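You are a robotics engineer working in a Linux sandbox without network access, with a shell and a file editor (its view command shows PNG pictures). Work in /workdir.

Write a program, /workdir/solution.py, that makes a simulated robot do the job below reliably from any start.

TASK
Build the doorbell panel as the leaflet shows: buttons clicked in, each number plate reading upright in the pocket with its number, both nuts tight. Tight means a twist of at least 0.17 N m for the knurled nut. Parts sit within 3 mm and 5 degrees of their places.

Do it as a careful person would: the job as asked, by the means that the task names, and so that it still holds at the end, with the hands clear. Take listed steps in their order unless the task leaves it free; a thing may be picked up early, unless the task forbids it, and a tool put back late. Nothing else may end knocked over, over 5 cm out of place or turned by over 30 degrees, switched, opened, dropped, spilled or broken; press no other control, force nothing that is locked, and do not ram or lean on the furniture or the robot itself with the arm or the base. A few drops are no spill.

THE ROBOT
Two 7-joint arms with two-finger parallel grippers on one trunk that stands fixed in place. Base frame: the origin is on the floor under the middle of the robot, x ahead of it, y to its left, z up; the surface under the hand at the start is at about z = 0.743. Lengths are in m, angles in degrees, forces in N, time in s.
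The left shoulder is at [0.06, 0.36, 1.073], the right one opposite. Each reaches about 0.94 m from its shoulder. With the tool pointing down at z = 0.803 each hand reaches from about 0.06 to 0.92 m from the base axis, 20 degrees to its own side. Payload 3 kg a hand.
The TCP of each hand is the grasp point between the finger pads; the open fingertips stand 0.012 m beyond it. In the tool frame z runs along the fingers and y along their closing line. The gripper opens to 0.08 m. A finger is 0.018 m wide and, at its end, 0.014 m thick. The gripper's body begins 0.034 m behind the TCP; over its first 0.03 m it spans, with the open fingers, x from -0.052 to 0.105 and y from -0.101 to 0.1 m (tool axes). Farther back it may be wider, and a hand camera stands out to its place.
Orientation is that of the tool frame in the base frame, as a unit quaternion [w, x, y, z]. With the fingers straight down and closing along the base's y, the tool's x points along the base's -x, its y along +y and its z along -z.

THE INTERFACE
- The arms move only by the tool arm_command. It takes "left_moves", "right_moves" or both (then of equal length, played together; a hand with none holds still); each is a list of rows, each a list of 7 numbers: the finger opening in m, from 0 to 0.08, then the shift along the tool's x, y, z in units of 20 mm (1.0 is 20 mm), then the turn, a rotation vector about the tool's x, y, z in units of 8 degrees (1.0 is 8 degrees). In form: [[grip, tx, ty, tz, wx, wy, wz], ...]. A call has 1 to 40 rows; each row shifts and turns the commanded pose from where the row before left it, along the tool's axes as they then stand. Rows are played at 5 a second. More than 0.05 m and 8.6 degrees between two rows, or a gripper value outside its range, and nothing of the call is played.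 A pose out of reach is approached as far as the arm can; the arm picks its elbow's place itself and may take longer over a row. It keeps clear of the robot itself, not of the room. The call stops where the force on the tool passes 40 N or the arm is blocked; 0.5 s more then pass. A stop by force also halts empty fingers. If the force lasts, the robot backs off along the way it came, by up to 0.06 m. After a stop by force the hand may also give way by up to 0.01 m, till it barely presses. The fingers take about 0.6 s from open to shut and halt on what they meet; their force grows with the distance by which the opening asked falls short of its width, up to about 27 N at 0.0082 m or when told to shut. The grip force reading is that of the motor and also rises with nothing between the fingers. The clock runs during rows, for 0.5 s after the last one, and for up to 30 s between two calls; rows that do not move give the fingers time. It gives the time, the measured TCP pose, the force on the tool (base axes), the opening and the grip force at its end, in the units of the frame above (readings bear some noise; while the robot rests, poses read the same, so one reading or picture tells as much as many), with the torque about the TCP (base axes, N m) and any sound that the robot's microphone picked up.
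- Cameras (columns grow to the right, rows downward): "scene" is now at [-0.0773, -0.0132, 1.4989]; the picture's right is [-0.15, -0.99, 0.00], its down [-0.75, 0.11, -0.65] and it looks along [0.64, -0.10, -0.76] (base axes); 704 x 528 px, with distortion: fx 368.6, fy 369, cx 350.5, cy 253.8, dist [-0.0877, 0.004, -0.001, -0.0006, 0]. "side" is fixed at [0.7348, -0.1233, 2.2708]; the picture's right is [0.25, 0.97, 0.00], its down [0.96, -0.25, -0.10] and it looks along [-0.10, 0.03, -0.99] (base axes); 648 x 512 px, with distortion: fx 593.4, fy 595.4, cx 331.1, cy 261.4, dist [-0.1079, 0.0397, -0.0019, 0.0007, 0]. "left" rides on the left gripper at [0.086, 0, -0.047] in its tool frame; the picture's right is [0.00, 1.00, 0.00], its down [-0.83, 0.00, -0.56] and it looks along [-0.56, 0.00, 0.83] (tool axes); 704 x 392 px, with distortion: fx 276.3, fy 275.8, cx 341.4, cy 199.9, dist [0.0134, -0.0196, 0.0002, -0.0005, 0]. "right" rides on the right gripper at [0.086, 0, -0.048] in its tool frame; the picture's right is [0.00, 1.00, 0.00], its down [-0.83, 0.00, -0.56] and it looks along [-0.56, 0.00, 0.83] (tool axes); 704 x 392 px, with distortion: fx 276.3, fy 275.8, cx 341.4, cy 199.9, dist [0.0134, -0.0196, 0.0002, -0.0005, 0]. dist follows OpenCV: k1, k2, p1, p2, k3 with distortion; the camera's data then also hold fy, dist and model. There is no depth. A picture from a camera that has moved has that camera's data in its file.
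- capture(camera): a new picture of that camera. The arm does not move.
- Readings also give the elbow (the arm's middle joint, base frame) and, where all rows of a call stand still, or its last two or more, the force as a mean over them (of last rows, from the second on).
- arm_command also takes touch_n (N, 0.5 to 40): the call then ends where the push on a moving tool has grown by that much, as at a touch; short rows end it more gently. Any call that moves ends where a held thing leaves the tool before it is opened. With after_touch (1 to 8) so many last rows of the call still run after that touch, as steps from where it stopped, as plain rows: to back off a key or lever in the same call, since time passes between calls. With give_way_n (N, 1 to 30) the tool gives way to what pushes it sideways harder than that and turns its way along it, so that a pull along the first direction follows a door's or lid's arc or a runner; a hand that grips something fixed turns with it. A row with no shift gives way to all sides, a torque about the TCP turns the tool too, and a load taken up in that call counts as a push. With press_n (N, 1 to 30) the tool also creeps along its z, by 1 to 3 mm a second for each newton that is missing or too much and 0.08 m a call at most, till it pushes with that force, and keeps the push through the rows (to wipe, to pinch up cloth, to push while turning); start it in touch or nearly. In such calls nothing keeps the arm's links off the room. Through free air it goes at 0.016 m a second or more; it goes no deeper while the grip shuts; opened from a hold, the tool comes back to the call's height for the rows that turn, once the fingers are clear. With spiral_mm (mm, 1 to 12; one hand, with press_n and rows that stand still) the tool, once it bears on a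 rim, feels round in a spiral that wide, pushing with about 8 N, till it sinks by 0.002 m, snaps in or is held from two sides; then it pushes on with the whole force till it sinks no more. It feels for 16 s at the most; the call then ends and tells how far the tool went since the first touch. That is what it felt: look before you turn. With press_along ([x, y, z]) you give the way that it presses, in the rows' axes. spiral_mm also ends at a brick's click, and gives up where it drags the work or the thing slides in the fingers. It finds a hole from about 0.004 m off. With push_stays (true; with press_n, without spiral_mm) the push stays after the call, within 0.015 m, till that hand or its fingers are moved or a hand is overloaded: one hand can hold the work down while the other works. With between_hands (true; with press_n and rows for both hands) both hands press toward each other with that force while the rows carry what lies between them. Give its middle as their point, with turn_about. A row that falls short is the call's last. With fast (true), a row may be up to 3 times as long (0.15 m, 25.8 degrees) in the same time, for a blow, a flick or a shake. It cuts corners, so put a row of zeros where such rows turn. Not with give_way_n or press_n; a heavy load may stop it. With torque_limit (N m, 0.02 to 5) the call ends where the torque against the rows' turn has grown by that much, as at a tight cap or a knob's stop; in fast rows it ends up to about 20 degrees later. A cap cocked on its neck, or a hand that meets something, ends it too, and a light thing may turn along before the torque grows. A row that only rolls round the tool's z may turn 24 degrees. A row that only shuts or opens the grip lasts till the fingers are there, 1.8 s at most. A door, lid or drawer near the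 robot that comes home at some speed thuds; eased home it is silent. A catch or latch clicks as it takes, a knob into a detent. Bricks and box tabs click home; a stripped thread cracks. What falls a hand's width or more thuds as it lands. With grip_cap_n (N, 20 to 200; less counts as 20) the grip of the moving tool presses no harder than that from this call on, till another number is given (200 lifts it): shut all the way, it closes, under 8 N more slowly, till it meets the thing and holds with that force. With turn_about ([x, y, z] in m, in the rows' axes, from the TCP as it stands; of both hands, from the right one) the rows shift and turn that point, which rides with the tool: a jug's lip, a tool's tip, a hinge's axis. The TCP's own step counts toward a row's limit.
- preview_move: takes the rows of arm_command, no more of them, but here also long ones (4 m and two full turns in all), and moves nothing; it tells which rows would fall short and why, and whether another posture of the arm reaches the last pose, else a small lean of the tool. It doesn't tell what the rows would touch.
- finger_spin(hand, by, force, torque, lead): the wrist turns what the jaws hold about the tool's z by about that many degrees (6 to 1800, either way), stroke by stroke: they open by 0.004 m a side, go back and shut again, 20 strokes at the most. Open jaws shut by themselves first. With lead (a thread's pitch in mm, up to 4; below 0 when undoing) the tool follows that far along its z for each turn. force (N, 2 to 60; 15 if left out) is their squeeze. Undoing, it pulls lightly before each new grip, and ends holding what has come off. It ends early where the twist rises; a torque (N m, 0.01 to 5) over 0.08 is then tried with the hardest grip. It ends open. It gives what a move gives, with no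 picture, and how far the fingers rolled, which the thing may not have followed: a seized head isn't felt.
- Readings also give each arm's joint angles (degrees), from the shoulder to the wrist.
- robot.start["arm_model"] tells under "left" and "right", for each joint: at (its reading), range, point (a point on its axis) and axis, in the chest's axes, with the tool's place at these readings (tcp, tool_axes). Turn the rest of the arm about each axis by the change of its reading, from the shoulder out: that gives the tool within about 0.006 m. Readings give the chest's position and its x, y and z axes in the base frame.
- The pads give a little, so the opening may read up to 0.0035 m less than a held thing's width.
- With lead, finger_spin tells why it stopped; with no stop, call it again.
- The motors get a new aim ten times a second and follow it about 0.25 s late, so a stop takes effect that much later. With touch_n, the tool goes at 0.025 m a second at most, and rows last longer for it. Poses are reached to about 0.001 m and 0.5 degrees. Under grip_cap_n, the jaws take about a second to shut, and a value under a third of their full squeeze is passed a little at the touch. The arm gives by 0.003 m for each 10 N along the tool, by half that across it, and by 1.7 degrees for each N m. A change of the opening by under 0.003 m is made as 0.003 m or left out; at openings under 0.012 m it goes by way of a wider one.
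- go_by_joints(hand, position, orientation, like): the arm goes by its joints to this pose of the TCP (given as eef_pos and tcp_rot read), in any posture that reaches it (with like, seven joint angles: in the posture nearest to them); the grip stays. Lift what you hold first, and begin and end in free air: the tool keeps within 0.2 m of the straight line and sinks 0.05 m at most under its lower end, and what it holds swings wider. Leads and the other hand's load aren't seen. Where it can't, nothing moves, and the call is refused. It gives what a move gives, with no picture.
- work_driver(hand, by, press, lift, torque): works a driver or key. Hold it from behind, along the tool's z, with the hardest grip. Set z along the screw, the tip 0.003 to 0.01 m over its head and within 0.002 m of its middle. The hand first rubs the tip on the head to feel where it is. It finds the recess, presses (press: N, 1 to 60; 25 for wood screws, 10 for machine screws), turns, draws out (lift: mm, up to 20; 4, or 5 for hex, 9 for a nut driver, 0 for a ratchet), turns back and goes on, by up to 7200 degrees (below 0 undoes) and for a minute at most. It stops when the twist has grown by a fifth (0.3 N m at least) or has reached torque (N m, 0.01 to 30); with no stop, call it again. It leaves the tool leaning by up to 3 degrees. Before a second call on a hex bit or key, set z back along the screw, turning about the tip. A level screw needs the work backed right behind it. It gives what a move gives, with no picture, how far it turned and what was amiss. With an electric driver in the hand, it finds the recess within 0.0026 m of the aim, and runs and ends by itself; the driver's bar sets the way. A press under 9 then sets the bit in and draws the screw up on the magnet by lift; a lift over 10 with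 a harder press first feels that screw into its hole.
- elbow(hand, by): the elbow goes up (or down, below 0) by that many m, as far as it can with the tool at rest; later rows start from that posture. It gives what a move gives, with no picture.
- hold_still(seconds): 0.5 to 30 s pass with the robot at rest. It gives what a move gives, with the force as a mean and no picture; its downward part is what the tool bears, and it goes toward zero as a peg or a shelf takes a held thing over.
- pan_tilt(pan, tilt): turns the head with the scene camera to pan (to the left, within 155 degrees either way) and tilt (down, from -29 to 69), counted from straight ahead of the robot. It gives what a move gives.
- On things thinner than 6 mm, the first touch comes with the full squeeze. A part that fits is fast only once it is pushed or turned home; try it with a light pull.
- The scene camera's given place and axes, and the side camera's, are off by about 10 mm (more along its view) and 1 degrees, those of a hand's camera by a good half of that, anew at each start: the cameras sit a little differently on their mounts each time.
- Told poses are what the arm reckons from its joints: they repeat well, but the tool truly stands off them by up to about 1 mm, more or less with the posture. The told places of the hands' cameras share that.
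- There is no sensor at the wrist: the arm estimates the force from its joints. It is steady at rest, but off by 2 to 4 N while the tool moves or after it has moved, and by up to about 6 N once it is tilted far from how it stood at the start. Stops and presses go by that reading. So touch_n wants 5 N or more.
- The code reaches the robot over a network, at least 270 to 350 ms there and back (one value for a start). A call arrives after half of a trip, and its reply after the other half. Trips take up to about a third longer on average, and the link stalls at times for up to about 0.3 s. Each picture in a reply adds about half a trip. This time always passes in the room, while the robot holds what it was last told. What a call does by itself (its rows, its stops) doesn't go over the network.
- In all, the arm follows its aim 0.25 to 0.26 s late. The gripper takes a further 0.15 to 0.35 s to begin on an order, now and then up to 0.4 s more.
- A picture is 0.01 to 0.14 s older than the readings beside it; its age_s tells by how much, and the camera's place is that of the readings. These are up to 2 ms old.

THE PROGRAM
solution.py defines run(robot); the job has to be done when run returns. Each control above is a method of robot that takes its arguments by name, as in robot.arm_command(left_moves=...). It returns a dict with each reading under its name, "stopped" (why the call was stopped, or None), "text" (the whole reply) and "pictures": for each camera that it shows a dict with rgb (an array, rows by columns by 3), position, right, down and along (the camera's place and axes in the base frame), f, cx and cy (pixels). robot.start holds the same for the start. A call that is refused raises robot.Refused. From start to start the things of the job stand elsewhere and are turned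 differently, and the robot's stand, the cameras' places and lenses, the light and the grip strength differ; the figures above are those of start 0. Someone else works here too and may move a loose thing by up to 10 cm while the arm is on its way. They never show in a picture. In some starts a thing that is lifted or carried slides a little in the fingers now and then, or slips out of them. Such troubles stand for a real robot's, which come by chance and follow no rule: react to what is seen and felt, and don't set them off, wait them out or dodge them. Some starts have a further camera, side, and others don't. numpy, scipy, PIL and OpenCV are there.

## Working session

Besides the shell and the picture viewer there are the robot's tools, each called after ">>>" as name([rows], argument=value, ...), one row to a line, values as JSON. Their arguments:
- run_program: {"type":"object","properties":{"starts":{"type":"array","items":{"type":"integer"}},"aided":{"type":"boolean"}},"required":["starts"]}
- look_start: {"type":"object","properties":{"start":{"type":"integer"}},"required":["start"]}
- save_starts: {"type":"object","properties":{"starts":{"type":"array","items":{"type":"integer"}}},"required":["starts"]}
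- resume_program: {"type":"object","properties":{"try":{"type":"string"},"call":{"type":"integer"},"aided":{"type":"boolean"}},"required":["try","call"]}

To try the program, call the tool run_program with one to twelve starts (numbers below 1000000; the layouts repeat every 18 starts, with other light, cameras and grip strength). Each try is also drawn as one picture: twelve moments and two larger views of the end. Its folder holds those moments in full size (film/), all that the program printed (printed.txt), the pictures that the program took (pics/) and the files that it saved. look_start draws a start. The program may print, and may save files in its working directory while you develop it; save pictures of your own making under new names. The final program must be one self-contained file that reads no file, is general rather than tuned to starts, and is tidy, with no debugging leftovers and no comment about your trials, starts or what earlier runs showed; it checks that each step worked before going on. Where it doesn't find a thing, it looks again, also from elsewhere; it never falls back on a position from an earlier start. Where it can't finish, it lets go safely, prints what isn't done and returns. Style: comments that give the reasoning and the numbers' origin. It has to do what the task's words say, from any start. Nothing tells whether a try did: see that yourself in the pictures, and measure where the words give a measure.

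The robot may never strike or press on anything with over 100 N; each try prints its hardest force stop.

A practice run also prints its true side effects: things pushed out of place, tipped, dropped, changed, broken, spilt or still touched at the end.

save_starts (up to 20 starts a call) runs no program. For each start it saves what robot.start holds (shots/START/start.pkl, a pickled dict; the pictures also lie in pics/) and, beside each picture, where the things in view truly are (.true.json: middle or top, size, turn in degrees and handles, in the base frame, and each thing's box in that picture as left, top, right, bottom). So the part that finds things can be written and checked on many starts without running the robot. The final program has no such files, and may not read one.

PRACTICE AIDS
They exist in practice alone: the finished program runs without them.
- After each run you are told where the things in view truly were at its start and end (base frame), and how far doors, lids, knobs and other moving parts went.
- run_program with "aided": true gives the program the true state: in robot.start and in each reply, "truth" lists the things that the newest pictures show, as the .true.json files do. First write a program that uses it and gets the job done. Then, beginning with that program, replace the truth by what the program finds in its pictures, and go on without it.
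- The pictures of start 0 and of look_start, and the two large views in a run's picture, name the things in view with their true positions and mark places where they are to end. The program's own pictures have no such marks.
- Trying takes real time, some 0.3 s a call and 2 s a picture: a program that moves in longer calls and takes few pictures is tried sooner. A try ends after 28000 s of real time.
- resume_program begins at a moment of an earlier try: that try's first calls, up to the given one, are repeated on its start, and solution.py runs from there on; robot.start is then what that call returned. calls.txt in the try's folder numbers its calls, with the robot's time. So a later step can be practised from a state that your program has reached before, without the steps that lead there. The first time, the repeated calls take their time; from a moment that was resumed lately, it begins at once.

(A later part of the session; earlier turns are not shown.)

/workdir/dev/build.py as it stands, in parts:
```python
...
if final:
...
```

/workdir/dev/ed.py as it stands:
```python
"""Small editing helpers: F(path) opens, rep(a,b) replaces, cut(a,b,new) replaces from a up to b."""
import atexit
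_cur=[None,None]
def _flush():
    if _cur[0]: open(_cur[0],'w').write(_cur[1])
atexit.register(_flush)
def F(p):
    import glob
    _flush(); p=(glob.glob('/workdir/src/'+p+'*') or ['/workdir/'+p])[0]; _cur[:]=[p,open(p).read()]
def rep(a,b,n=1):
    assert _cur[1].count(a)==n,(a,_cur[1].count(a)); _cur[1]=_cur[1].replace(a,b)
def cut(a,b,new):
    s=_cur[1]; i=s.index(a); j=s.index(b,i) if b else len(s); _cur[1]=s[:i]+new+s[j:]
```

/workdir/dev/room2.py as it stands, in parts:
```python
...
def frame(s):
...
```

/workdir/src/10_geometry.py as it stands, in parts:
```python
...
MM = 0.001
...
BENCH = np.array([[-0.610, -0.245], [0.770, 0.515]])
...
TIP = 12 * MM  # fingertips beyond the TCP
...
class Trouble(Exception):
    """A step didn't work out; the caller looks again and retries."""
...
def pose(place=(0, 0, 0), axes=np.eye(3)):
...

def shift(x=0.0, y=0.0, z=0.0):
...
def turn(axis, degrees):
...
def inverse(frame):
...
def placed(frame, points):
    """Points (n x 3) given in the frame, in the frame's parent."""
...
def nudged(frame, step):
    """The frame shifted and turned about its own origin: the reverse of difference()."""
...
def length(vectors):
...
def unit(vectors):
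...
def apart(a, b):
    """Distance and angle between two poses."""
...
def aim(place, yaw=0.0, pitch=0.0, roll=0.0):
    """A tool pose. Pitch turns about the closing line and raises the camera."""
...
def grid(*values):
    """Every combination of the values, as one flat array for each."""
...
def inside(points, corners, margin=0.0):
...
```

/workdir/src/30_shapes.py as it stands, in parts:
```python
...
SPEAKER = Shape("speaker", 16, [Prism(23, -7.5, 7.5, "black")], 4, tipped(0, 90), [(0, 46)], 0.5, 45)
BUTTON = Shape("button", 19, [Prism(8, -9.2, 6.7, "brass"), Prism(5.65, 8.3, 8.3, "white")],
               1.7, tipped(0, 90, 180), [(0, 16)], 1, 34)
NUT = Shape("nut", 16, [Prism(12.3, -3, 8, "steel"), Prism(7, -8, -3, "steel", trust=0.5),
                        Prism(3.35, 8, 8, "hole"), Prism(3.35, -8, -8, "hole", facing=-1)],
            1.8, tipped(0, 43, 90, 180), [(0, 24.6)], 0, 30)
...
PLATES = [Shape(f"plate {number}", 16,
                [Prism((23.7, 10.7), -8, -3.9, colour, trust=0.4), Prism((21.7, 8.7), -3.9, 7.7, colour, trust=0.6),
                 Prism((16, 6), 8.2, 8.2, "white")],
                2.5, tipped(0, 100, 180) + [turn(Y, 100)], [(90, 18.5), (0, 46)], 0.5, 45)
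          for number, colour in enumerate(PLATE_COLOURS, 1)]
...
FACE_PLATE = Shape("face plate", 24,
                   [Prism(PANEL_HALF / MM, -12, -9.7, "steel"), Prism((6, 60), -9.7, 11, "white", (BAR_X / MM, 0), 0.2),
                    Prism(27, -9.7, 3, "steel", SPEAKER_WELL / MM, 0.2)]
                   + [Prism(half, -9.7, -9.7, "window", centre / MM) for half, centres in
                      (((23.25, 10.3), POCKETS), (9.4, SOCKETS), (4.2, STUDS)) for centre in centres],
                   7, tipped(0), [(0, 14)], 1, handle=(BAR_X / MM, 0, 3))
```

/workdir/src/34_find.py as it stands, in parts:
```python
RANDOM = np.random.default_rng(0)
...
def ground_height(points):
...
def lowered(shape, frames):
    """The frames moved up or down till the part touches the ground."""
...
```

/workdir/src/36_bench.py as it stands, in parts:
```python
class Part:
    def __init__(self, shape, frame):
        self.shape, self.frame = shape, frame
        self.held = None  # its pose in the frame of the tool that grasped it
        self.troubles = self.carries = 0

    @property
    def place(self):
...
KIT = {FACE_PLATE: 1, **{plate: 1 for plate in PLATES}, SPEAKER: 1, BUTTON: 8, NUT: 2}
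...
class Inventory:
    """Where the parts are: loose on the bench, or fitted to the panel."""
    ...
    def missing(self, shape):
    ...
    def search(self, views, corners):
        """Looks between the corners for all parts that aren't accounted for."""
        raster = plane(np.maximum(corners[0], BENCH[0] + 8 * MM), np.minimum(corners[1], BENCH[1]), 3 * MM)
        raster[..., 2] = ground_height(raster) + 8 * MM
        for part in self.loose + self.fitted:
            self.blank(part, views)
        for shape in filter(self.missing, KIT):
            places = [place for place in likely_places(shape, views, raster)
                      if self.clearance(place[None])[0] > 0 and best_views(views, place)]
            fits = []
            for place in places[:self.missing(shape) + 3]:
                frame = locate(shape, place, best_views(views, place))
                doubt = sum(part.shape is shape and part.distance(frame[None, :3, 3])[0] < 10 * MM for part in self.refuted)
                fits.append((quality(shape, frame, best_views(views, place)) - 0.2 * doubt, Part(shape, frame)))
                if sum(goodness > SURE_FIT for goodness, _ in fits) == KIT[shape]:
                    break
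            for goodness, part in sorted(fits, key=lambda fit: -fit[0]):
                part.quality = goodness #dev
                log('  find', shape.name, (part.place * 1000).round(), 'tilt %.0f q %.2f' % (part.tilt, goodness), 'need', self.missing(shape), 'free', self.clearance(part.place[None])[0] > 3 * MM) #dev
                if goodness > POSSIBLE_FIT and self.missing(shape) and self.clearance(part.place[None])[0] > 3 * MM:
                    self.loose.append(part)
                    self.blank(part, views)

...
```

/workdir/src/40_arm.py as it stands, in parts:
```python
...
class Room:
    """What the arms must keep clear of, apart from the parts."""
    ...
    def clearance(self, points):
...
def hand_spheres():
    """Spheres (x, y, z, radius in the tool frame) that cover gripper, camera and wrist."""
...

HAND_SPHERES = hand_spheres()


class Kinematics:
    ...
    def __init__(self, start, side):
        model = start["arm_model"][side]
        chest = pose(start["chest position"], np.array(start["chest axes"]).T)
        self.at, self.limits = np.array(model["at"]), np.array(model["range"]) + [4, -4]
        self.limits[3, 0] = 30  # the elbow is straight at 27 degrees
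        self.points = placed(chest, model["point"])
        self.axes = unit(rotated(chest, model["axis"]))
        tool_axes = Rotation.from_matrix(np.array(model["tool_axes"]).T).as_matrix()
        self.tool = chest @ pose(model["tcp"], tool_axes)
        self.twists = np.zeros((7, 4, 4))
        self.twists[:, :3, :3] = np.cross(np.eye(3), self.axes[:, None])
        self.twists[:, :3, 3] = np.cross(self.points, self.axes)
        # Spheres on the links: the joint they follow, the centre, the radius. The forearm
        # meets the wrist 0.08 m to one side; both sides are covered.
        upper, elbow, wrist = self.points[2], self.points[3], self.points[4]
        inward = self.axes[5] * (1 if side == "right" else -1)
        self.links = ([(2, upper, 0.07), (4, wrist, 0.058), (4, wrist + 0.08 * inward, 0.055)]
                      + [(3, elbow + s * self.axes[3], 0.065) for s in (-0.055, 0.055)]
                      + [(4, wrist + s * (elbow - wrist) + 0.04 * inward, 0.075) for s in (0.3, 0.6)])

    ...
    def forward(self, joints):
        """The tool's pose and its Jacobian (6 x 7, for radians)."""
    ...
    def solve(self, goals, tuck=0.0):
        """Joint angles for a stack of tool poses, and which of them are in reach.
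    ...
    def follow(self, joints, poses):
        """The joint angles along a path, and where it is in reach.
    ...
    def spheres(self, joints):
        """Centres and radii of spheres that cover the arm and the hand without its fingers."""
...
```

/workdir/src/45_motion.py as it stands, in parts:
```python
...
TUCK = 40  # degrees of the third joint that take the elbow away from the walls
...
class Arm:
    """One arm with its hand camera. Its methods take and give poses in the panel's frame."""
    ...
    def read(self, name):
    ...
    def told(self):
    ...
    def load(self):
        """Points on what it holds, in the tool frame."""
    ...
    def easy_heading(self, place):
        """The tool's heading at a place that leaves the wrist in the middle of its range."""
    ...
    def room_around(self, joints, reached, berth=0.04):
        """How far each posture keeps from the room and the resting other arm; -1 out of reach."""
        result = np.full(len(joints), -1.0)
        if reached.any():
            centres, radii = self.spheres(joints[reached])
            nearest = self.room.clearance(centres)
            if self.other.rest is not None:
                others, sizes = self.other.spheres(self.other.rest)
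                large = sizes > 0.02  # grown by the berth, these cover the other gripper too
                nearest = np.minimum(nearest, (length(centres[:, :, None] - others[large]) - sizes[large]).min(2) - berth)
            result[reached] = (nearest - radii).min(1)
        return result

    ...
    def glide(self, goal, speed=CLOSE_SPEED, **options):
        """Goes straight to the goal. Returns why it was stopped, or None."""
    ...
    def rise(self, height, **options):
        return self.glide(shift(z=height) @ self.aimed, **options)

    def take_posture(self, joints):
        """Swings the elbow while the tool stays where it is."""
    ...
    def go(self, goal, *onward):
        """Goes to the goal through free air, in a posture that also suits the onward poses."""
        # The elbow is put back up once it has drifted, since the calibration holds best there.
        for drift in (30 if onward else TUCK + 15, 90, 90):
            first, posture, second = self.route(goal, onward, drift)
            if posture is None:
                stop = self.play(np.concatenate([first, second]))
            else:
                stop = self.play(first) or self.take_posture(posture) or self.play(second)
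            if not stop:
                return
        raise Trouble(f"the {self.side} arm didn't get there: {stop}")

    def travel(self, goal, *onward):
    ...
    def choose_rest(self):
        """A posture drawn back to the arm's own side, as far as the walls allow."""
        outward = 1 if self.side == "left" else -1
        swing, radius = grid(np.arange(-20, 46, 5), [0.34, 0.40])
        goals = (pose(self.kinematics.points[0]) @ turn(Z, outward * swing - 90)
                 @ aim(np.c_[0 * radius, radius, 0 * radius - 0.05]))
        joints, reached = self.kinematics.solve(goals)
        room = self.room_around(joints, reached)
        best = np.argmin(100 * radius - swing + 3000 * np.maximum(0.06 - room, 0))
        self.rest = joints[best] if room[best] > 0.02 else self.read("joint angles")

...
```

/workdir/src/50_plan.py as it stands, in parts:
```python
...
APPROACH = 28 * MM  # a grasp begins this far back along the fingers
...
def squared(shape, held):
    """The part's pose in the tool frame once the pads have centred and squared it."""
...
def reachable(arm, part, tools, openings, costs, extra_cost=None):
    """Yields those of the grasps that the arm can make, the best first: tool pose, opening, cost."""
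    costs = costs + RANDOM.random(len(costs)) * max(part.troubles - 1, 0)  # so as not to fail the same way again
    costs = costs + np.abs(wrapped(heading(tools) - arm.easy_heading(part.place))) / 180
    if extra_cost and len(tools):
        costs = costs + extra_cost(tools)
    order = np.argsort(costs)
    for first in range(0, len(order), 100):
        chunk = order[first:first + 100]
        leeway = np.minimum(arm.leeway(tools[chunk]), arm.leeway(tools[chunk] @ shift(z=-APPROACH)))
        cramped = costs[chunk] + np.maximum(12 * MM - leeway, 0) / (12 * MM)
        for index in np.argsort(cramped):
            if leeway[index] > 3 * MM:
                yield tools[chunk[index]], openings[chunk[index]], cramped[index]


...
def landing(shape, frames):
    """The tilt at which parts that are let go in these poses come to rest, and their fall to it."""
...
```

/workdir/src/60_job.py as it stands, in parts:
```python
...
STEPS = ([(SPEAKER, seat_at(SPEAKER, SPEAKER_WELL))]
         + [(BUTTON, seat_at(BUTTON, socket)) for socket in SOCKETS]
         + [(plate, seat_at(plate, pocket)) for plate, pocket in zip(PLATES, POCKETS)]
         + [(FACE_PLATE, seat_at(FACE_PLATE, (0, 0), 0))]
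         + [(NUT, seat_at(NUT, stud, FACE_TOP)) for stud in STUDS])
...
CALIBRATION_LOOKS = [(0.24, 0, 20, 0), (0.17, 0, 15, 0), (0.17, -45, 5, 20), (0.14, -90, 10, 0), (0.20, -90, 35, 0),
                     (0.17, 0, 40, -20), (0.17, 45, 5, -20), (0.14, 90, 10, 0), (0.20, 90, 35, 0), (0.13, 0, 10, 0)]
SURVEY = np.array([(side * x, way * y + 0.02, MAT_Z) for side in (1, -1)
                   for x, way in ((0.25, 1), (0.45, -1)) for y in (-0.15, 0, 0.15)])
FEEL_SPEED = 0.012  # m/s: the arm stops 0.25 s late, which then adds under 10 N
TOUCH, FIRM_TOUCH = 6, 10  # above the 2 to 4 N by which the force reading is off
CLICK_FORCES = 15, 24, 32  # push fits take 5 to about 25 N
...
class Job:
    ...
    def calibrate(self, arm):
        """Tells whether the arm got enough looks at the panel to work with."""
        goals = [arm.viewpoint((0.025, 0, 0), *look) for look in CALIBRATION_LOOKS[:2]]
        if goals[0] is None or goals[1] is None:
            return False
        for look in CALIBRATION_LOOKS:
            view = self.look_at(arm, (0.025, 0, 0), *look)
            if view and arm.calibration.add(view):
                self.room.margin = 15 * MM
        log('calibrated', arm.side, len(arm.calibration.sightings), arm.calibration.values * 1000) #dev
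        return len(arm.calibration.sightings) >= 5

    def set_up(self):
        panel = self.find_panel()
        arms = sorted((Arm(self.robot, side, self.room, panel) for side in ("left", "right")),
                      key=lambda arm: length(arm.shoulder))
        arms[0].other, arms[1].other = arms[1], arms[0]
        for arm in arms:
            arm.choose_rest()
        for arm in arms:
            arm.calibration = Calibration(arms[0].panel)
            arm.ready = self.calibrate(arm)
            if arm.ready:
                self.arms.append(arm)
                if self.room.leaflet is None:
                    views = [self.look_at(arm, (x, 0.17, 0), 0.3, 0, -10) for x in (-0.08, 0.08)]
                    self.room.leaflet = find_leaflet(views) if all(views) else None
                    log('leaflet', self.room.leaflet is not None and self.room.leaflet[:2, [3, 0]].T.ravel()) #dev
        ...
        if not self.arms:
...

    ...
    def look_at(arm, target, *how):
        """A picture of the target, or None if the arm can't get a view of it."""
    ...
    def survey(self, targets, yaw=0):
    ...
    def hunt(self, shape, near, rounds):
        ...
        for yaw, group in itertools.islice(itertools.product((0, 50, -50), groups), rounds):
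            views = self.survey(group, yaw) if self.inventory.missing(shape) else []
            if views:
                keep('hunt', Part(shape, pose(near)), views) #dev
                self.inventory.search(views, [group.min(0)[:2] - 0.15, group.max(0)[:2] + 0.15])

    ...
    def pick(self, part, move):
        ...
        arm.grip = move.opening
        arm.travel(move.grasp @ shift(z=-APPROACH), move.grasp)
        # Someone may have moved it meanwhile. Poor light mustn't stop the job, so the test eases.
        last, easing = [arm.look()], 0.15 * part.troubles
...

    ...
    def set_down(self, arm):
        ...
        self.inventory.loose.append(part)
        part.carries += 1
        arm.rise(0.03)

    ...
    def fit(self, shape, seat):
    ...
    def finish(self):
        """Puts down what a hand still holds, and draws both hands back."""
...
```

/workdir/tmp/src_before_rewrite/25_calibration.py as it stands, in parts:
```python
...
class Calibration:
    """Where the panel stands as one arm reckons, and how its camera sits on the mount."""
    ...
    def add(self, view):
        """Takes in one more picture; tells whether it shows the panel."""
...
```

```bash
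cd /workdir && cat > tmp/e.py <<'E'
exec(open('/workdir/dev/ed.py').read())
F('40')
rep('''        self.limits[3, 0] = 30  # the elbow is straight at 27 degrees
''','''        self.limits[3, 0] = STRAIGHT_ELBOW + 3
''')
rep('''HAND_SPHERES = hand_spheres()
''','''HAND_SPHERES = hand_spheres()
STRAIGHT_ELBOW = 27  # the fourth joint's reading at full reach
''')
F('45')
rep('''        """How far each posture keeps from the room and the resting other arm; -1 out of reach."""''',
'''        """How far each posture keeps from the room, the resting other arm and full reach; -1 beyond it."""''')
rep('''            result[reached] = (nearest - radii).min(1)
''','''            spare_reach = 0.045 * MM * (joints[reached, 3] - STRAIGHT_ELBOW) ** 2
            result[reached] = np.minimum((nearest - radii).min(1), spare_reach)
''')
rep('''        return self.glide(shift(z=height) @ self.aimed, **options)
''','''        goal = shift(z=height) @ self.aimed
        # A finger that grazes a fitted part can stop the first try.
        return self.glide(goal, **options) and (bool(options) or self.glide(goal))
''')
rep('''        for drift in (30 if onward else TUCK + 15, 90, 90):
''','''        for drift in (30 if onward else TUCK + 15, 90, 90):
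            if self.read("joint angles")[3] < STRAIGHT_ELBOW + 4:  # from there it could bend the wrong way
                self.commanded = pose(0.012 * unit(self.kinematics.points[0] - self.told[:3, 3])) @ self.told
                self.take_posture(self.kinematics.solve(self.commanded[None])[0][0])
''')
rep('''grid(np.arange(-20, 46, 5), [0.34, 0.40])''','''grid(np.arange(-50, 46, 5), [0.34, 0.40])''')
F('50')
rep('''    costs = costs + RANDOM.random(len(costs)) * max(part.troubles - 1, 0)  # so as not to fail the same way again
''','''    costs = costs + RANDOM.random(len(costs)) * max(part.troubles - 1, 0)  # so as not to fail the same way again
    for failed in part.failed_grasps if len(tools) else []:
        costs[apart(failed, tools)[1] < 7] = np.inf
''')
rep('''    order = np.argsort(costs)
    for first in range(0, len(order), 100):''','''    order = np.argsort(costs)[:np.isfinite(costs).sum()]
    for first in range(0, len(order), 100):''')
F('36')
rep('''        self.troubles = self.carries = 0
''','''        self.troubles = self.carries = 0
        self.failed_grasps = []  # where it lies now
''')
rep('''        for shape in filter(self.missing, KIT):
''','''        for shape in filter(self.missing, KIT if views else []):
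''')
F('60')
rep('''        arm.travel(move.grasp @ shift(z=-APPROACH), move.grasp)
''','''        part.failed_grasps.append(move.grasp)  # unless the arm gets there
        arm.travel(move.grasp @ shift(z=-APPROACH), move.grasp)
        part.failed_grasps.pop()
''')
rep('''        part.carries += 1
''','''        part.carries, part.failed_grasps = part.carries + 1, []
''')
rep('''(0.13, 0, 10, 0)]
''','''(0.13, 0, 10, 0)]
# For an arm that stands far off: with the camera on the hand's far side, it still looks down.
FAR_LOOKS = [(distance, side * yaw, pitch, 0) for side in (1, -1)
             for distance, yaw, pitch in ((0.15, 120, 20), (0.2, 140, 30), (0.17, 170, 40))]
''')
rep('''        for look in CALIBRATION_LOOKS:
            view = self.look_at(arm, (0.025, 0, 0), *look)
            if view and arm.calibration.add(view):
                self.room.margin = 15 * MM
''','''        for look in CALIBRATION_LOOKS + FAR_LOOKS:
            if look in FAR_LOOKS and len(arm.calibration.sightings) >= 8:
                break
            view = self.look_at(arm, (0.025, 0, 0), *look)
            if view and arm.calibration.add(view):
                self.room.margin = 15 * MM
''')
rep('''        for arm in arms:
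            arm.choose_rest()
        for arm in arms:
            arm.calibration = Calibration(arms[0].panel)
''','''        for arm in arms:
            arm.calibration = Calibration(arms[0].panel)
            for each in arms:
                each.choose_rest()
''')
rep('''            views = self.survey(group, yaw) if self.inventory.missing(shape) else []
            if views:
''','''            if self.inventory.missing(shape):
                views = self.survey(group, yaw)
''')
E
python3 tmp/e.py && cat > dev/t_monte.py <<'E'
"""Dry runs of set-up and planner on random stands and layouts: t_monte.py first count [-v]."""
exec(open('/workdir/dev/lib.py').read())
import traceback
V='-v' in sys.argv
LAY,PANELS=pickle.load(open('/workdir/tmp/layouts.pkl','rb'))
EVENTS=[]
def log(*a):
    if V: print(*a)
    if str(a[0]).startswith(('NOWAY','TROUBLE')): EVENTS.append(' '.join(map(str,a)))
Arm.look=lambda a: 'view'
def _add(c,view): c.panel=TRUE[0]; c.sightings.append(1); return True
Calibration.add=_add; Inventory.search=lambda *a: None; TRUE=[None,None]
def find_leaflet(v): return TRUE[1]
class Noisy(DryRobot):
    worst=(1,'')
    def arm_command(s,**k):
        n='left' if 'left_moves' in k else 'right'; K=s.kin[n]; st=s.state=dict(s.state)
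        T=pose(st[n+'_eef_pos'],Rotation.from_quat(np.roll(st[n+'_tcp_rot'],-1)).as_matrix()); path=[]
        for r in np.array(k[n+'_moves']):
            assert length(r[1:4])<=2.5 and length(r[4:])*8<=8.6,r
            T=T@pose(r[1:4]*.02,Rotation.from_rotvec(np.radians(r[4:]*8)).as_matrix()); s.t+=.2; path.append(T)
        s.t+=.8; T=path[-1]=nudged(T,G.normal(size=6)*[.0003,.0003,.0003,.002,.002,.002])
        q0=np.array(st[n+'_joint angles']); q=K.follow(q0,np.array(path))[0]
        c,r=K.spheres(q); c=placed(inverse(TRUE[0]),c); d=s.room.clearance(c)-r
        if d.min()<s.worst[0] and d.min()<d[0].min(): i,j=np.unravel_index(d.argmin(),d.shape); s.worst=(d.min(),'%s sphere %d at %s t%.0f'%(n,j,c[i,j].round(2),s.t))
        null=np.linalg.svd(K.forward(q[-1])[1])[2][-1]; q=K.follow(q[-1]+null*G.normal()*.05*np.abs(q[-1]-q0)[:6].max(),T[None])[0][-1]
        st[n+'_eef_pos']=T[:3,3]; st[n+'_tcp_rot']=np.roll(Rotation.from_matrix(T[:3,:3]).as_quat(),1); st[n+'_joint angles']=q
        st[n+'_finger_gap']=max(k[n+'_moves'][0][0],.02)
        return st
class Dry(Job):
    def find_panel(s): return nudged(TRUE[0],G.normal(size=6)*[.012,.012,.007,0,0,.03])
    def inspect(s,arm,part):
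        yaw=arm.easy_heading(part.place)+(0,25,-25)[s.troubles%3]; n=0
        for t,p,r in ((0,15,-20),(0,15,20),(-70,-5,0),(70,-5,0)):
            if n<2: n+=bool(s.look_at(arm,part.place,.22 if part.shape is FACE_PLATE else .15,yaw+t,p,r))
        if n<2: raise Trouble('no view')
    def pick(s,part,move):
        arm=move.arm; arm.grip=move.opening; part.failed_grasps.append(move.grasp); arm.travel(move.grasp@shift(z=-APPROACH),move.grasp); part.failed_grasps.pop(); arm.glide(move.grasp)
        part.held=squared(part.shape,inverse(arm.tool)@part.frame); s.inventory.loose.remove(part); arm.part=part; arm.rise(.02)
    def set_down(s,arm):
        part=arm.part; Job.set_down(s,arm); tilt,fall=landing(part.shape,part.frame)
        axis=unit(np.cross(Z,part.frame[:3,2])); part.frame=lowered(part.shape,nudged(part.frame,np.r_[0,0,0,axis*np.radians(tilt-part.tilt)]))
    def measure_slip(s,arm): pass
    def hunt(s,shape,near,rounds): pass
    def press_home(s,arm,*a): arm.rise(.01); return True
    def tighten(s,arm,part,seat):
        f=arm.easy_heading(seat[:3,3])+45; arm.go(aim(seat[:3,3]+.035*Z,f),aim(seat[:3,3]+TIP*Z,f)); return True
def layout(room):
    parts=[Part(FACE_PLATE,lowered(FACE_PLATE,shift(-.307,-.105)))]
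    for sh in [SPEAKER,*PLATES,NUT,NUT]+[BUTTON]*8:
        while True:
            x,y=(G.uniform(-.52,-.19),G.uniform(-.06,.16)) if sh is BUTTON else (G.uniform(.19,.48),G.uniform(-.19,.13))
            if G.random()<.1: x,y=np.array([x,y])+G.normal(size=2)*.05
            f=lowered(sh,shift(x,y)@turn(Z,G.uniform(0,360))@sh.rests[G.integers(len(sh.rests)) if G.random()<.15 and sh is not SPEAKER else 0])
            h=placed(f,sh.hull)
            if np.ptp(ground_height(h))==0 and ground_height(h)[0]<-.02 and inside(h,BENCH,-.01).all() and room.clearance(h+.012*Z).min()>.008 and all(p.distance(h).min()>.012 for p in parts): break
        parts.append(Part(sh,f))
    return parts
first,count=[int(a) for a in sys.argv[1:3]]
for seed in range(first,first+count):
    G=np.random.default_rng(seed); RANDOM=np.random.default_rng(0); t=time.time(); r=Noisy(G.choice(sorted(PANELS)))
    yaw=G.uniform(-8,8); mid=np.array([G.uniform(-.08,.11),G.uniform(-.70,-.45)])
    if G.random()<.08: yaw=G.choice([-1,1])*G.uniform(20,45); mid=np.array([-np.sign(yaw)*.08,G.uniform(-.72,-.6)])
    TRUE[0]=inverse(shift(*mid,-G.uniform(.772,.79))@turn(Z,90+yaw)@shift(-.06)); TRUE[1]=LAY[G.integers(18)]['leaflet']
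    r.room=Room(); r.room.leaflet=TRUE[1]; job=Dry(r); out=[]; EVENTS.clear()
    try:
        job.set_up(); job.inventory.loose=layout(r.room); out.append('arms %d, setup events %d'%(len(job.arms),len(EVENTS)))
        for shape,seat in STEPS:
            EVENTS.clear()
            try: job.fit(shape,seat); out+=['%s: %d troubles'%(shape.name,job.troubles)]*(job.troubles>0)
            except Trouble as e:
                held=[a for a in job.arms if a.part]
                p=held[0].part if held else max([p for p in job.inventory.loose if p.shape is shape],key=lambda p:p.troubles+p.carries)
                out.append('\n    FAILED %s: %s tilt %.0f yaw %.0f carries %d'%(e,(p.place*1000).round(),p.tilt,np.degrees(np.arctan2(p.frame[1,0],p.frame[0,0])),p.carries))
                out+=['\n      '+x[:230] for x in EVENTS if 'NOWAY' in x][-1:]
                if held: held[0].part=None
                else: job.inventory.loose.remove(p)
                job.inventory.fitted.append(Part(shape,seat))
        job.finish()
    except Exception as e: out.append('\n    CRASH '+(str(e) if isinstance(e,Trouble) else traceback.format_exc()[-500:]))
    print(seed,mid.round(2),'yaw %.0f'%yaw,'cpu %.0f'%(time.time()-t),'worst %.3f %s'%r.worst if r.worst[0]<.002 else '','; '.join(out),flush=True)
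E
python3 dev/build.py; export OMP_NUM_THREADS=1 OPENBLAS_NUM_THREADS=1; (timeout 560 python3 dev/t_monte.py 0 20 > tmp/m0.txt & timeout 560 python3 dev/t_monte.py 100 20 > tmp/m1.txt; wait); cat tmp/m0.txt tmp/m1.txt
```

```text
2221 lines
0 [-0.07 -0.7 ] yaw -4 cpu 140  arms 2, setup events 0; 
    FAILED the plate 1 can't be brought to its place: [  20. -145.  -22.] tilt 0 yaw 50 carries 18
1 [-0.05 -0.46] yaw 7 cpu 20  arms 2, setup events 0
2 [ 0.07 -0.68] yaw -3 cpu 51  arms 2, setup events 0
3 [ 0.07 -0.55] yaw -4 cpu 59  arms 2, setup events 0
4 [ 0.11 -0.68] yaw 0 cpu 48  arms 2, setup events 0
5 [-0.08 -0.67] yaw 30 cpu 171  arms 2, setup events 0; 
    FAILED there is no way to grasp the button: [-454.  151.  -30.] tilt 0 yaw -62 carries 0; 
    FAILED there is no way to grasp the button: [-506.   58.  -30.] tilt 0 yaw 32 carries 0
6 [-0.01 -0.61] yaw -3 cpu 35  arms 2, setup events 0
100 [-0.03 -0.69] yaw 2 cpu 117  arms 2, setup events 0
101 [ 0.07 -0.55] yaw -2 cpu 28  arms 2, setup events 0
102 [ 0.08 -0.63] yaw 1 cpu 36  arms 2, setup events 0
103 [-0.05 -0.48] yaw -4 cpu 20  arms 2, setup events 0
104 [-0.04 -0.67] yaw 3 cpu 72  arms 2, setup events 0
105 [-0.06 -0.57] yaw 8 cpu 39  arms 2, setup events 0
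106 [-0.06 -0.58] yaw -7 cpu 28  arms 2, setup events 0
107 [ 0.02 -0.52] yaw -0 cpu 31  arms 2, setup events 0
108 [-0.06 -0.61] yaw 2 cpu 19  arms 2, setup events 0; plate 8: 1 troubles
109 [ 0.06 -0.62] yaw 5 cpu 27  arms 2, setup events 0
110 [ 0.06 -0.57] yaw 0 cpu 26  arms 2, setup events 0
111 [ 0.02 -0.54] yaw -5 cpu 23  arms 2, setup events 0
112 [ 0.08 -0.62] yaw -32 cpu 28  arms 2, setup events 0
113 [-0.05 -0.55] yaw -6 cpu 33  arms 2, setup events 0
114 [ 0.   -0.52] yaw -6 cpu 11  arms 2, setup events 0
```

```bash
cd /workdir && ls && wc -l src/*.py dev/*.py && cat src/34_find.py src/36_bench.py
```

```text
dev
pics
runs
shots
solution.py
src
start0
tmp
   161 src/10_geometry.py
   230 src/20_view.py
    76 src/22_colour.py
    61 src/25_calibration.py
   148 src/30_shapes.py
    36 src/32_fit.py
   166 src/34_find.py
    95 src/36_bench.py
   171 src/40_arm.py
   308 src/45_motion.py
   188 src/50_plan.py
   483 src/60_job.py
    59 dev/ba.py
    27 dev/ba2.py
    59 dev/ba_lin.py
    38 dev/base0.py
    12 dev/build.py
    13 dev/ed.py
    19 dev/fing.py
    18 dev/layouts.py
    17 dev/layouts2.py
   109 dev/lib.py
    84 dev/logger.py
    12 dev/m_close.py
    11 dev/m_elbow.py
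    42 dev/m_gather.py
    26 dev/m_nut.py
    58 dev/m_phys.py
    15 dev/mont.py
    18 dev/prep.py
    28 dev/report.py
    32 dev/room.py
    30 dev/room2.py
    19 dev/room3.py
    13 dev/setup.py
    11 dev/t_acc.py
    17 dev/t_cal0.py
    27 dev/t_cal1.py
    29 dev/t_col.py
    22 dev/t_col2.py
    31 dev/t_dims.py
    13 dev/t_dims2.py
     7 dev/t_dry.py
    21 dev/t_find.py
    81 dev/t_monte.py
    23 dev/t_null.py
    16 dev/t_panel.py
    34 dev/t_plan.py
    14 dev/t_shift.py
    26 dev/vis0.py
  3254 total
RANDOM = np.random.default_rng(0)
LEVEL = np.array([3 * MM, 3 * MM, 0.3 * MM, 0.01, 0.01, 6])  # spreads for a part that lies flat
ANY_WAY = np.array([3 * MM, 3 * MM, 3 * MM, 10, 10, 10])
# The strokes of "FLAT" on a label, and a bar for the digit: x, y of both ends in mm.
LETTERING = np.array([[-13, -2.7, -13, 2.8], [-13, 2.6, -9.6, 2.6], [-13, 0, -9.8, 0], [-7.7, 2.8, -7.7, -2.4],
                      [-7.7, -2.4, -4.2, -2.4], [-3, -2.7, -0.7, 2.8], [-0.7, 2.8, 1.7, -2.7], [-2, -1, 0.7, -1],
                      [2.1, 2.6, 6.5, 2.6], [4.3, 2.6, 4.3, -2.7], [11.7, 2.6, 11.7, -2.6]]) * MM


def ground_height(points):
    heights = np.where(inside(points, MAT), MAT_Z, BENCH_Z)
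    on_panel = inside(points, [-PANEL_HALF, PANEL_HALF])
    spots = points[on_panel][:, None, :2]
    heights[on_panel] = FLOOR * ((np.abs(spots - POCKETS) < POCKET_HALF).all(2) | (length(spots - SOCKETS) < SOCKET_RADIUS)
                                 | (length(spots - SPEAKER_WELL) < WELL_RADIUS)).any(1)
    return heights


def lowered(shape, frames):
    """The frames moved up or down till the part touches the ground."""
    points = placed(frames, np.r_[shape.hull, shape.skin])
    return shift(z=(ground_height(points) - points[..., 2]).max(-1)) @ frames


def colour_match(shape, frames, views):
    """For each frame, how much of the part's area shows the right colours, and how much shows."""
    matching, shown = 0, 1e-6
    for view in views:
        labels = view.labels(placed(frames, shape.skin))
        areas = shape.shown(placed(inverse(frames), view.eye[None])[:, 0]) * (labels > 0) / len(views)
        matching += np.sum(areas * shape.evidence[np.arange(len(shape.skin)), labels], 1)
        shown += areas.sum(1)
    return matching, shown


def edge_match(shape, frames, views):
    """For frames that differ little, the share of the part's edges that the pictures confirm."""
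    found, expected = 0.0, 1e-6
    for view in views:
        points, tangents, trust = shape.visible_edges(placed(inverse(frames[0]), view.eye[None])[0])
        trust = trust * view.sees(placed(frames[0], points))
        normals = view.across(placed(frames[0], points), rotated(frames[0], tangents))[1]
        found += np.tanh(view.contrast(view.project(placed(frames, points)), normals) / 0.09) @ trust
        expected += trust.sum()
    return found / expected


def quality(shape, frame, views):
    """Near 1 for a true fit, under 0.5 for a false one."""
    matching, shown = colour_match(shape, frame[None], views)
    return np.cbrt(matching / np.maximum(shown, 0.4) * edge_match(shape, frame[None], views) ** 2)[0]


def climb(score, frame, spread, rounds=5):
    """Random search for a higher score, in steps that shrink. The spread is as for refine()."""
    for size in np.geomspace(1, 0.25, rounds):
        moves = RANDOM.normal(size=(36, 6)) * np.r_[spread[:3], np.radians(spread[3:])] * size
        moves[0] = 0
        trials = nudged(frame, moves)
        frame = trials[np.argmax(score(trials))]
    return frame


def likeness(shape, frames, views):
    return 0.6 * colour_match(shape, frames, views)[0] + edge_match(shape, frames, views)


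def ways_to_lie(shape, place):
    """For each way of lying near a place: poses (headings x offsets), and whether they are level."""
    ring = turn(Z, np.arange(0, 360, 45))[:, :3, 0]
    spots = place * [1, 1, 0] + 0.25 * shape.radius * np.r_[[0 * X], ring]
    grounds = ground_height(place + 0.8 * shape.radius * ring)
    for rest in shape.rests:
        yaws = [0] if shape.round and abs(rest[2, 2]) > 0.99 else np.arange(0, 360, 15)
        turned = turn(Z, yaws)[:, None] @ rest
        for ground in set(grounds):
            yield pose(spots + (ground - placed(rest, shape.hull)[:, 2].min()) * Z) @ turned, True
        if np.ptp(grounds) and rest[2, 2] > 0.99:  # it may lean on the step
            downhill = unit(-(grounds - grounds.mean()) @ ring)
            for lean in (6, 10, 16) if shape is FACE_PLATE else (15, 30, 55):
                yield lowered(shape, pose(spots) @ turn(np.cross(Z, downhill), lean) @ turned), False


def locate(shape, place, views, effort=2):
    """The pose of a part near a place, however it lies. More effort follows up more guesses."""
    def by_colour(frames):
        return colour_match(shape, frames, views)[0]

    def by_both(frames):
        return likeness(shape, frames, views)

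    def spread(level):
        step, lean = 0.1 * shape.radius, 0 if level else shape.wobble
        return np.array([step, step, lean * 0.15 * MM, lean, lean, 4 + shape.wobble])

    def finish(frame, level):
        for size in (0.5, 0.12) if shape is FACE_PLATE else (0.5,):
            frame = climb(by_both, frame, size * spread(level), 4)
        frame = refine(shape, frame, views, LEVEL if level else ANY_WAY, (3, 2, 1.5))
        # A free fit always scores a little higher, so it has to be clearly better.
        return by_both(frame[None])[0] - (0 if level else 0.06), frame

    guesses = []
    for frames, level in ways_to_lie(shape, place):
        # Colours hardly tell one end from the other, so each range of headings gets a guess.
        for sector in np.array_split(frames, min(len(frames), effort)):
            sector = sector.reshape(-1, 4, 4)
            frame = climb(by_colour, sector[np.argmax(by_colour(sector))], spread(level), 3)
            guesses.append((by_both(frame[None])[0], frame, level))
    fits = [finish(frame, level) for _, frame, level in sorted(guesses, key=lambda guess: -guess[0])[:effort + 1]]
    best = max(fits, key=lambda fit: fit[0])
    leaning = finish(best[1], False)  # on another part
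    locate.fits = [(round(float(s), 2), round(angle_between(f[:3, 2], Z))) for s, f in fits + [leaning]] #dev
    return leaning[1] if leaning[0] > best[0] + 0.03 else best[1]


def legibility(frame, views):
    """Above zero if the plate's label reads along its x axis, below if it reads the other way."""
    window = plane((-14.5 * MM, -4 * MM), (14.5 * MM, 4 * MM), 0.5 * MM, 8.2 * MM).reshape(-1, 3)
    share = np.linspace(0, 1, 12)[:, None, None]
    strokes = (share * LETTERING[:, :2] + (1 - share) * LETTERING[:, 2:]).reshape(-1, 2)
    ink = np.exp(-(length(window[:, None, :2] - strokes).min(1) / MM) ** 2)
    points, votes = placed(frame, window), [0.0]
    for view in views:
        if view.sees(points).all() and angle_between(view.eye - frame[:3, 3], frame[:3, 2]) < 70:
            dark = -view.colours(points).mean(1)
            votes.append(np.corrcoef(dark, ink)[0, 1] - np.corrcoef(dark, ink[::-1])[0, 1])
    return max(votes, key=abs)


def best_views(views, place, count=3):
    """The views that show a place best: from near by and from above."""
    showing = [view for view in views if view.sees(place + 12 * MM * np.array([X, -X, Y, -Y])).all()]
    return sorted(showing, key=lambda view: length(view.eye - place) ** 2 / (view.eye - place)[2])[:count]


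def likely_places(shape, views, raster):
    """Points of the raster where the views agree on the part's main colour, the surest first."""
    table = np.maximum(EVIDENCE[shape.prisms[0].material], 0)
    votes, weights = 0, 1e-9
    for view in views:
        labels = view.labels(raster)
        weight = (labels > 0) * unit(view.eye - raster)[..., 2] ** 2
        votes, weights = votes + weight * table[labels], weights + weight
    step = raster[0, 1, 0] - raster[0, 0, 0]
    core, around = (cv2.GaussianBlur((votes / np.maximum(weights, 0.5)) ** 2, (0, 0), share * shape.radius / step)
                    for share in (0.35, 1.2))
    heat = core - around
    peaks = (heat >= cv2.dilate(heat, np.ones((5, 5)))) & (heat > 0.08)
    return raster[peaks][np.argsort(-heat[peaks])]


def find_leaflet(views):
    """The middle of the leaflet's lower edge, with z up along the paper; or None."""
    x, z = grid(np.linspace(-0.57, 0.57, 58) * LEAFLET_SIZE[0], np.array([-15, -9, -4, 4, 9, 15, 40]) * MM)
    paper = np.where((np.abs(x) < LEAFLET_SIZE[0] / 2) & (z > 0), 1, -1)
    table = EVIDENCE["white"].round()

    def score(frames):
        labels = np.array([view.labels(placed(frames, np.c_[x, 0 * x, z])) for view in views])
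        return np.mean(table[labels].sum(0) / np.maximum((labels > 0).sum(0), 1) * paper, 1)

    across, back, yaw = grid(np.arange(-0.2, 0.21, 0.05), np.arange(0.15, 0.36, 0.012), np.arange(-24, 25, 4))
    frames = shift(across, back, BENCH_Z) @ turn(Z, yaw) @ turn(X, -LEAFLET_LEAN)
    frame = climb(score, frames[np.argmax(score(frames))], [0.025, 0.006, 0, 0, 0, 2], 9)
    return frame if score(frame[None])[0] > 0.6 else None
class Part:
    def __init__(self, shape, frame):
        self.shape, self.frame = shape, frame
        self.held = None  # its pose in the frame of the tool that grasped it
        self.troubles = self.carries = 0
        self.failed_grasps = []  # where it lies now

    @property
    def place(self):
        return self.frame[:3, 3]

    @property
    def tilt(self):
        return angle_between(self.frame[:3, 2], Z)

    @property
    def level(self):
        """Whether it lies as it can on level ground."""
        return landing(self.shape, self.frame)[1] < 1

    def distance(self, points):
        return self.shape.distance(placed(inverse(self.frame), points))


# The kit, the most distinct kinds first: what is found is blanked out for the kinds after it.
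KIT = {FACE_PLATE: 1, **{plate: 1 for plate in PLATES}, SPEAKER: 1, BUTTON: 8, NUT: 2}
POSSIBLE_FIT, GOOD_FIT, SURE_FIT = 0.3, 0.45, 0.7


class Inventory:
    """Where the parts are: loose on the bench, or fitted to the panel."""

    def __init__(self, room):
        self.room, self.loose, self.fitted = room, [], []
        self.refuted = []  # finds that a closer look didn't bear out
        self.panel = np.eye(4)  # it lies loose on the mat, and a push from the side shifts it

    def move_panel(self, frame):
        for part in self.fitted:
            part.frame = frame @ inverse(self.panel) @ part.frame
        self.panel = frame

    def missing(self, shape):
        return KIT[shape] - sum(part.shape is shape for part in self.loose + self.fitted)

    def from_parts(self, points, skip=None, horizon=0.06):
        """Distance of each point from all parts but one, up to the horizon."""
        nearest = np.full(points.shape[:-1], horizon)
        for part in self.loose + self.fitted:
            near = length(points - part.place) < part.shape.radius + horizon
            if part is not skip and near.any():
                nearest[near] = np.minimum(nearest[near], part.distance(points[near]))
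        return nearest

    def clearance(self, points, skip=None):
        return np.minimum(self.room.clearance(points), self.from_parts(points, skip))

    def search(self, views, corners):
        """Looks between the corners for all parts that aren't accounted for."""
        raster = plane(np.maximum(corners[0], BENCH[0] + 8 * MM), np.minimum(corners[1], BENCH[1]), 3 * MM)
        raster[..., 2] = ground_height(raster) + 8 * MM
        for part in self.loose + self.fitted:
            self.blank(part, views)
        for shape in filter(self.missing, KIT if views else []):
            places = [place for place in likely_places(shape, views, raster)
                      if self.clearance(place[None])[0] > 0 and best_views(views, place)]
            fits = []
            for place in places[:self.missing(shape) + 3]:
                frame = locate(shape, place, best_views(views, place))
                doubt = sum(part.shape is shape and part.distance(frame[None, :3, 3])[0] < 10 * MM for part in self.refuted)
                fits.append((quality(shape, frame, best_views(views, place)) - 0.2 * doubt, Part(shape, frame)))
                if sum(goodness > SURE_FIT for goodness, _ in fits) == KIT[shape]:
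                    break
            for goodness, part in sorted(fits, key=lambda fit: -fit[0]):
                part.quality = goodness #dev
                log('  find', shape.name, (part.place * 1000).round(), 'tilt %.0f q %.2f' % (part.tilt, goodness), 'need', self.missing(shape), 'free', self.clearance(part.place[None])[0] > 3 * MM) #dev
                if goodness > POSSIBLE_FIT and self.missing(shape) and self.clearance(part.place[None])[0] > 3 * MM:
                    self.loose.append(part)
                    self.blank(part, views)

    def update_around(self, target, views):
        """Forgets the neighbours of a part that are gone, and looks for newcomers."""
        for part in list(self.loose):
            if part is not target and length(part.place - target.place) < 0.1 + part.shape.radius:
                matching, shown = colour_match(part.shape, part.frame[None], views[-2:])
                if (shown > 0.5 and matching < -0.15 * shown) or target.distance(part.place[None]) < 0:
                    log('gone', part.shape.name, part.place, matching, shown) #dev
                    self.loose.remove(part)
        if any(map(self.missing, KIT)):
            self.search(views, [target.place[:2] - 0.1, target.place[:2] + 0.1])

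    @staticmethod
    def blank(part, views):
        for view in views:
            view.blank(placed(part.frame, part.shape.hull))
```

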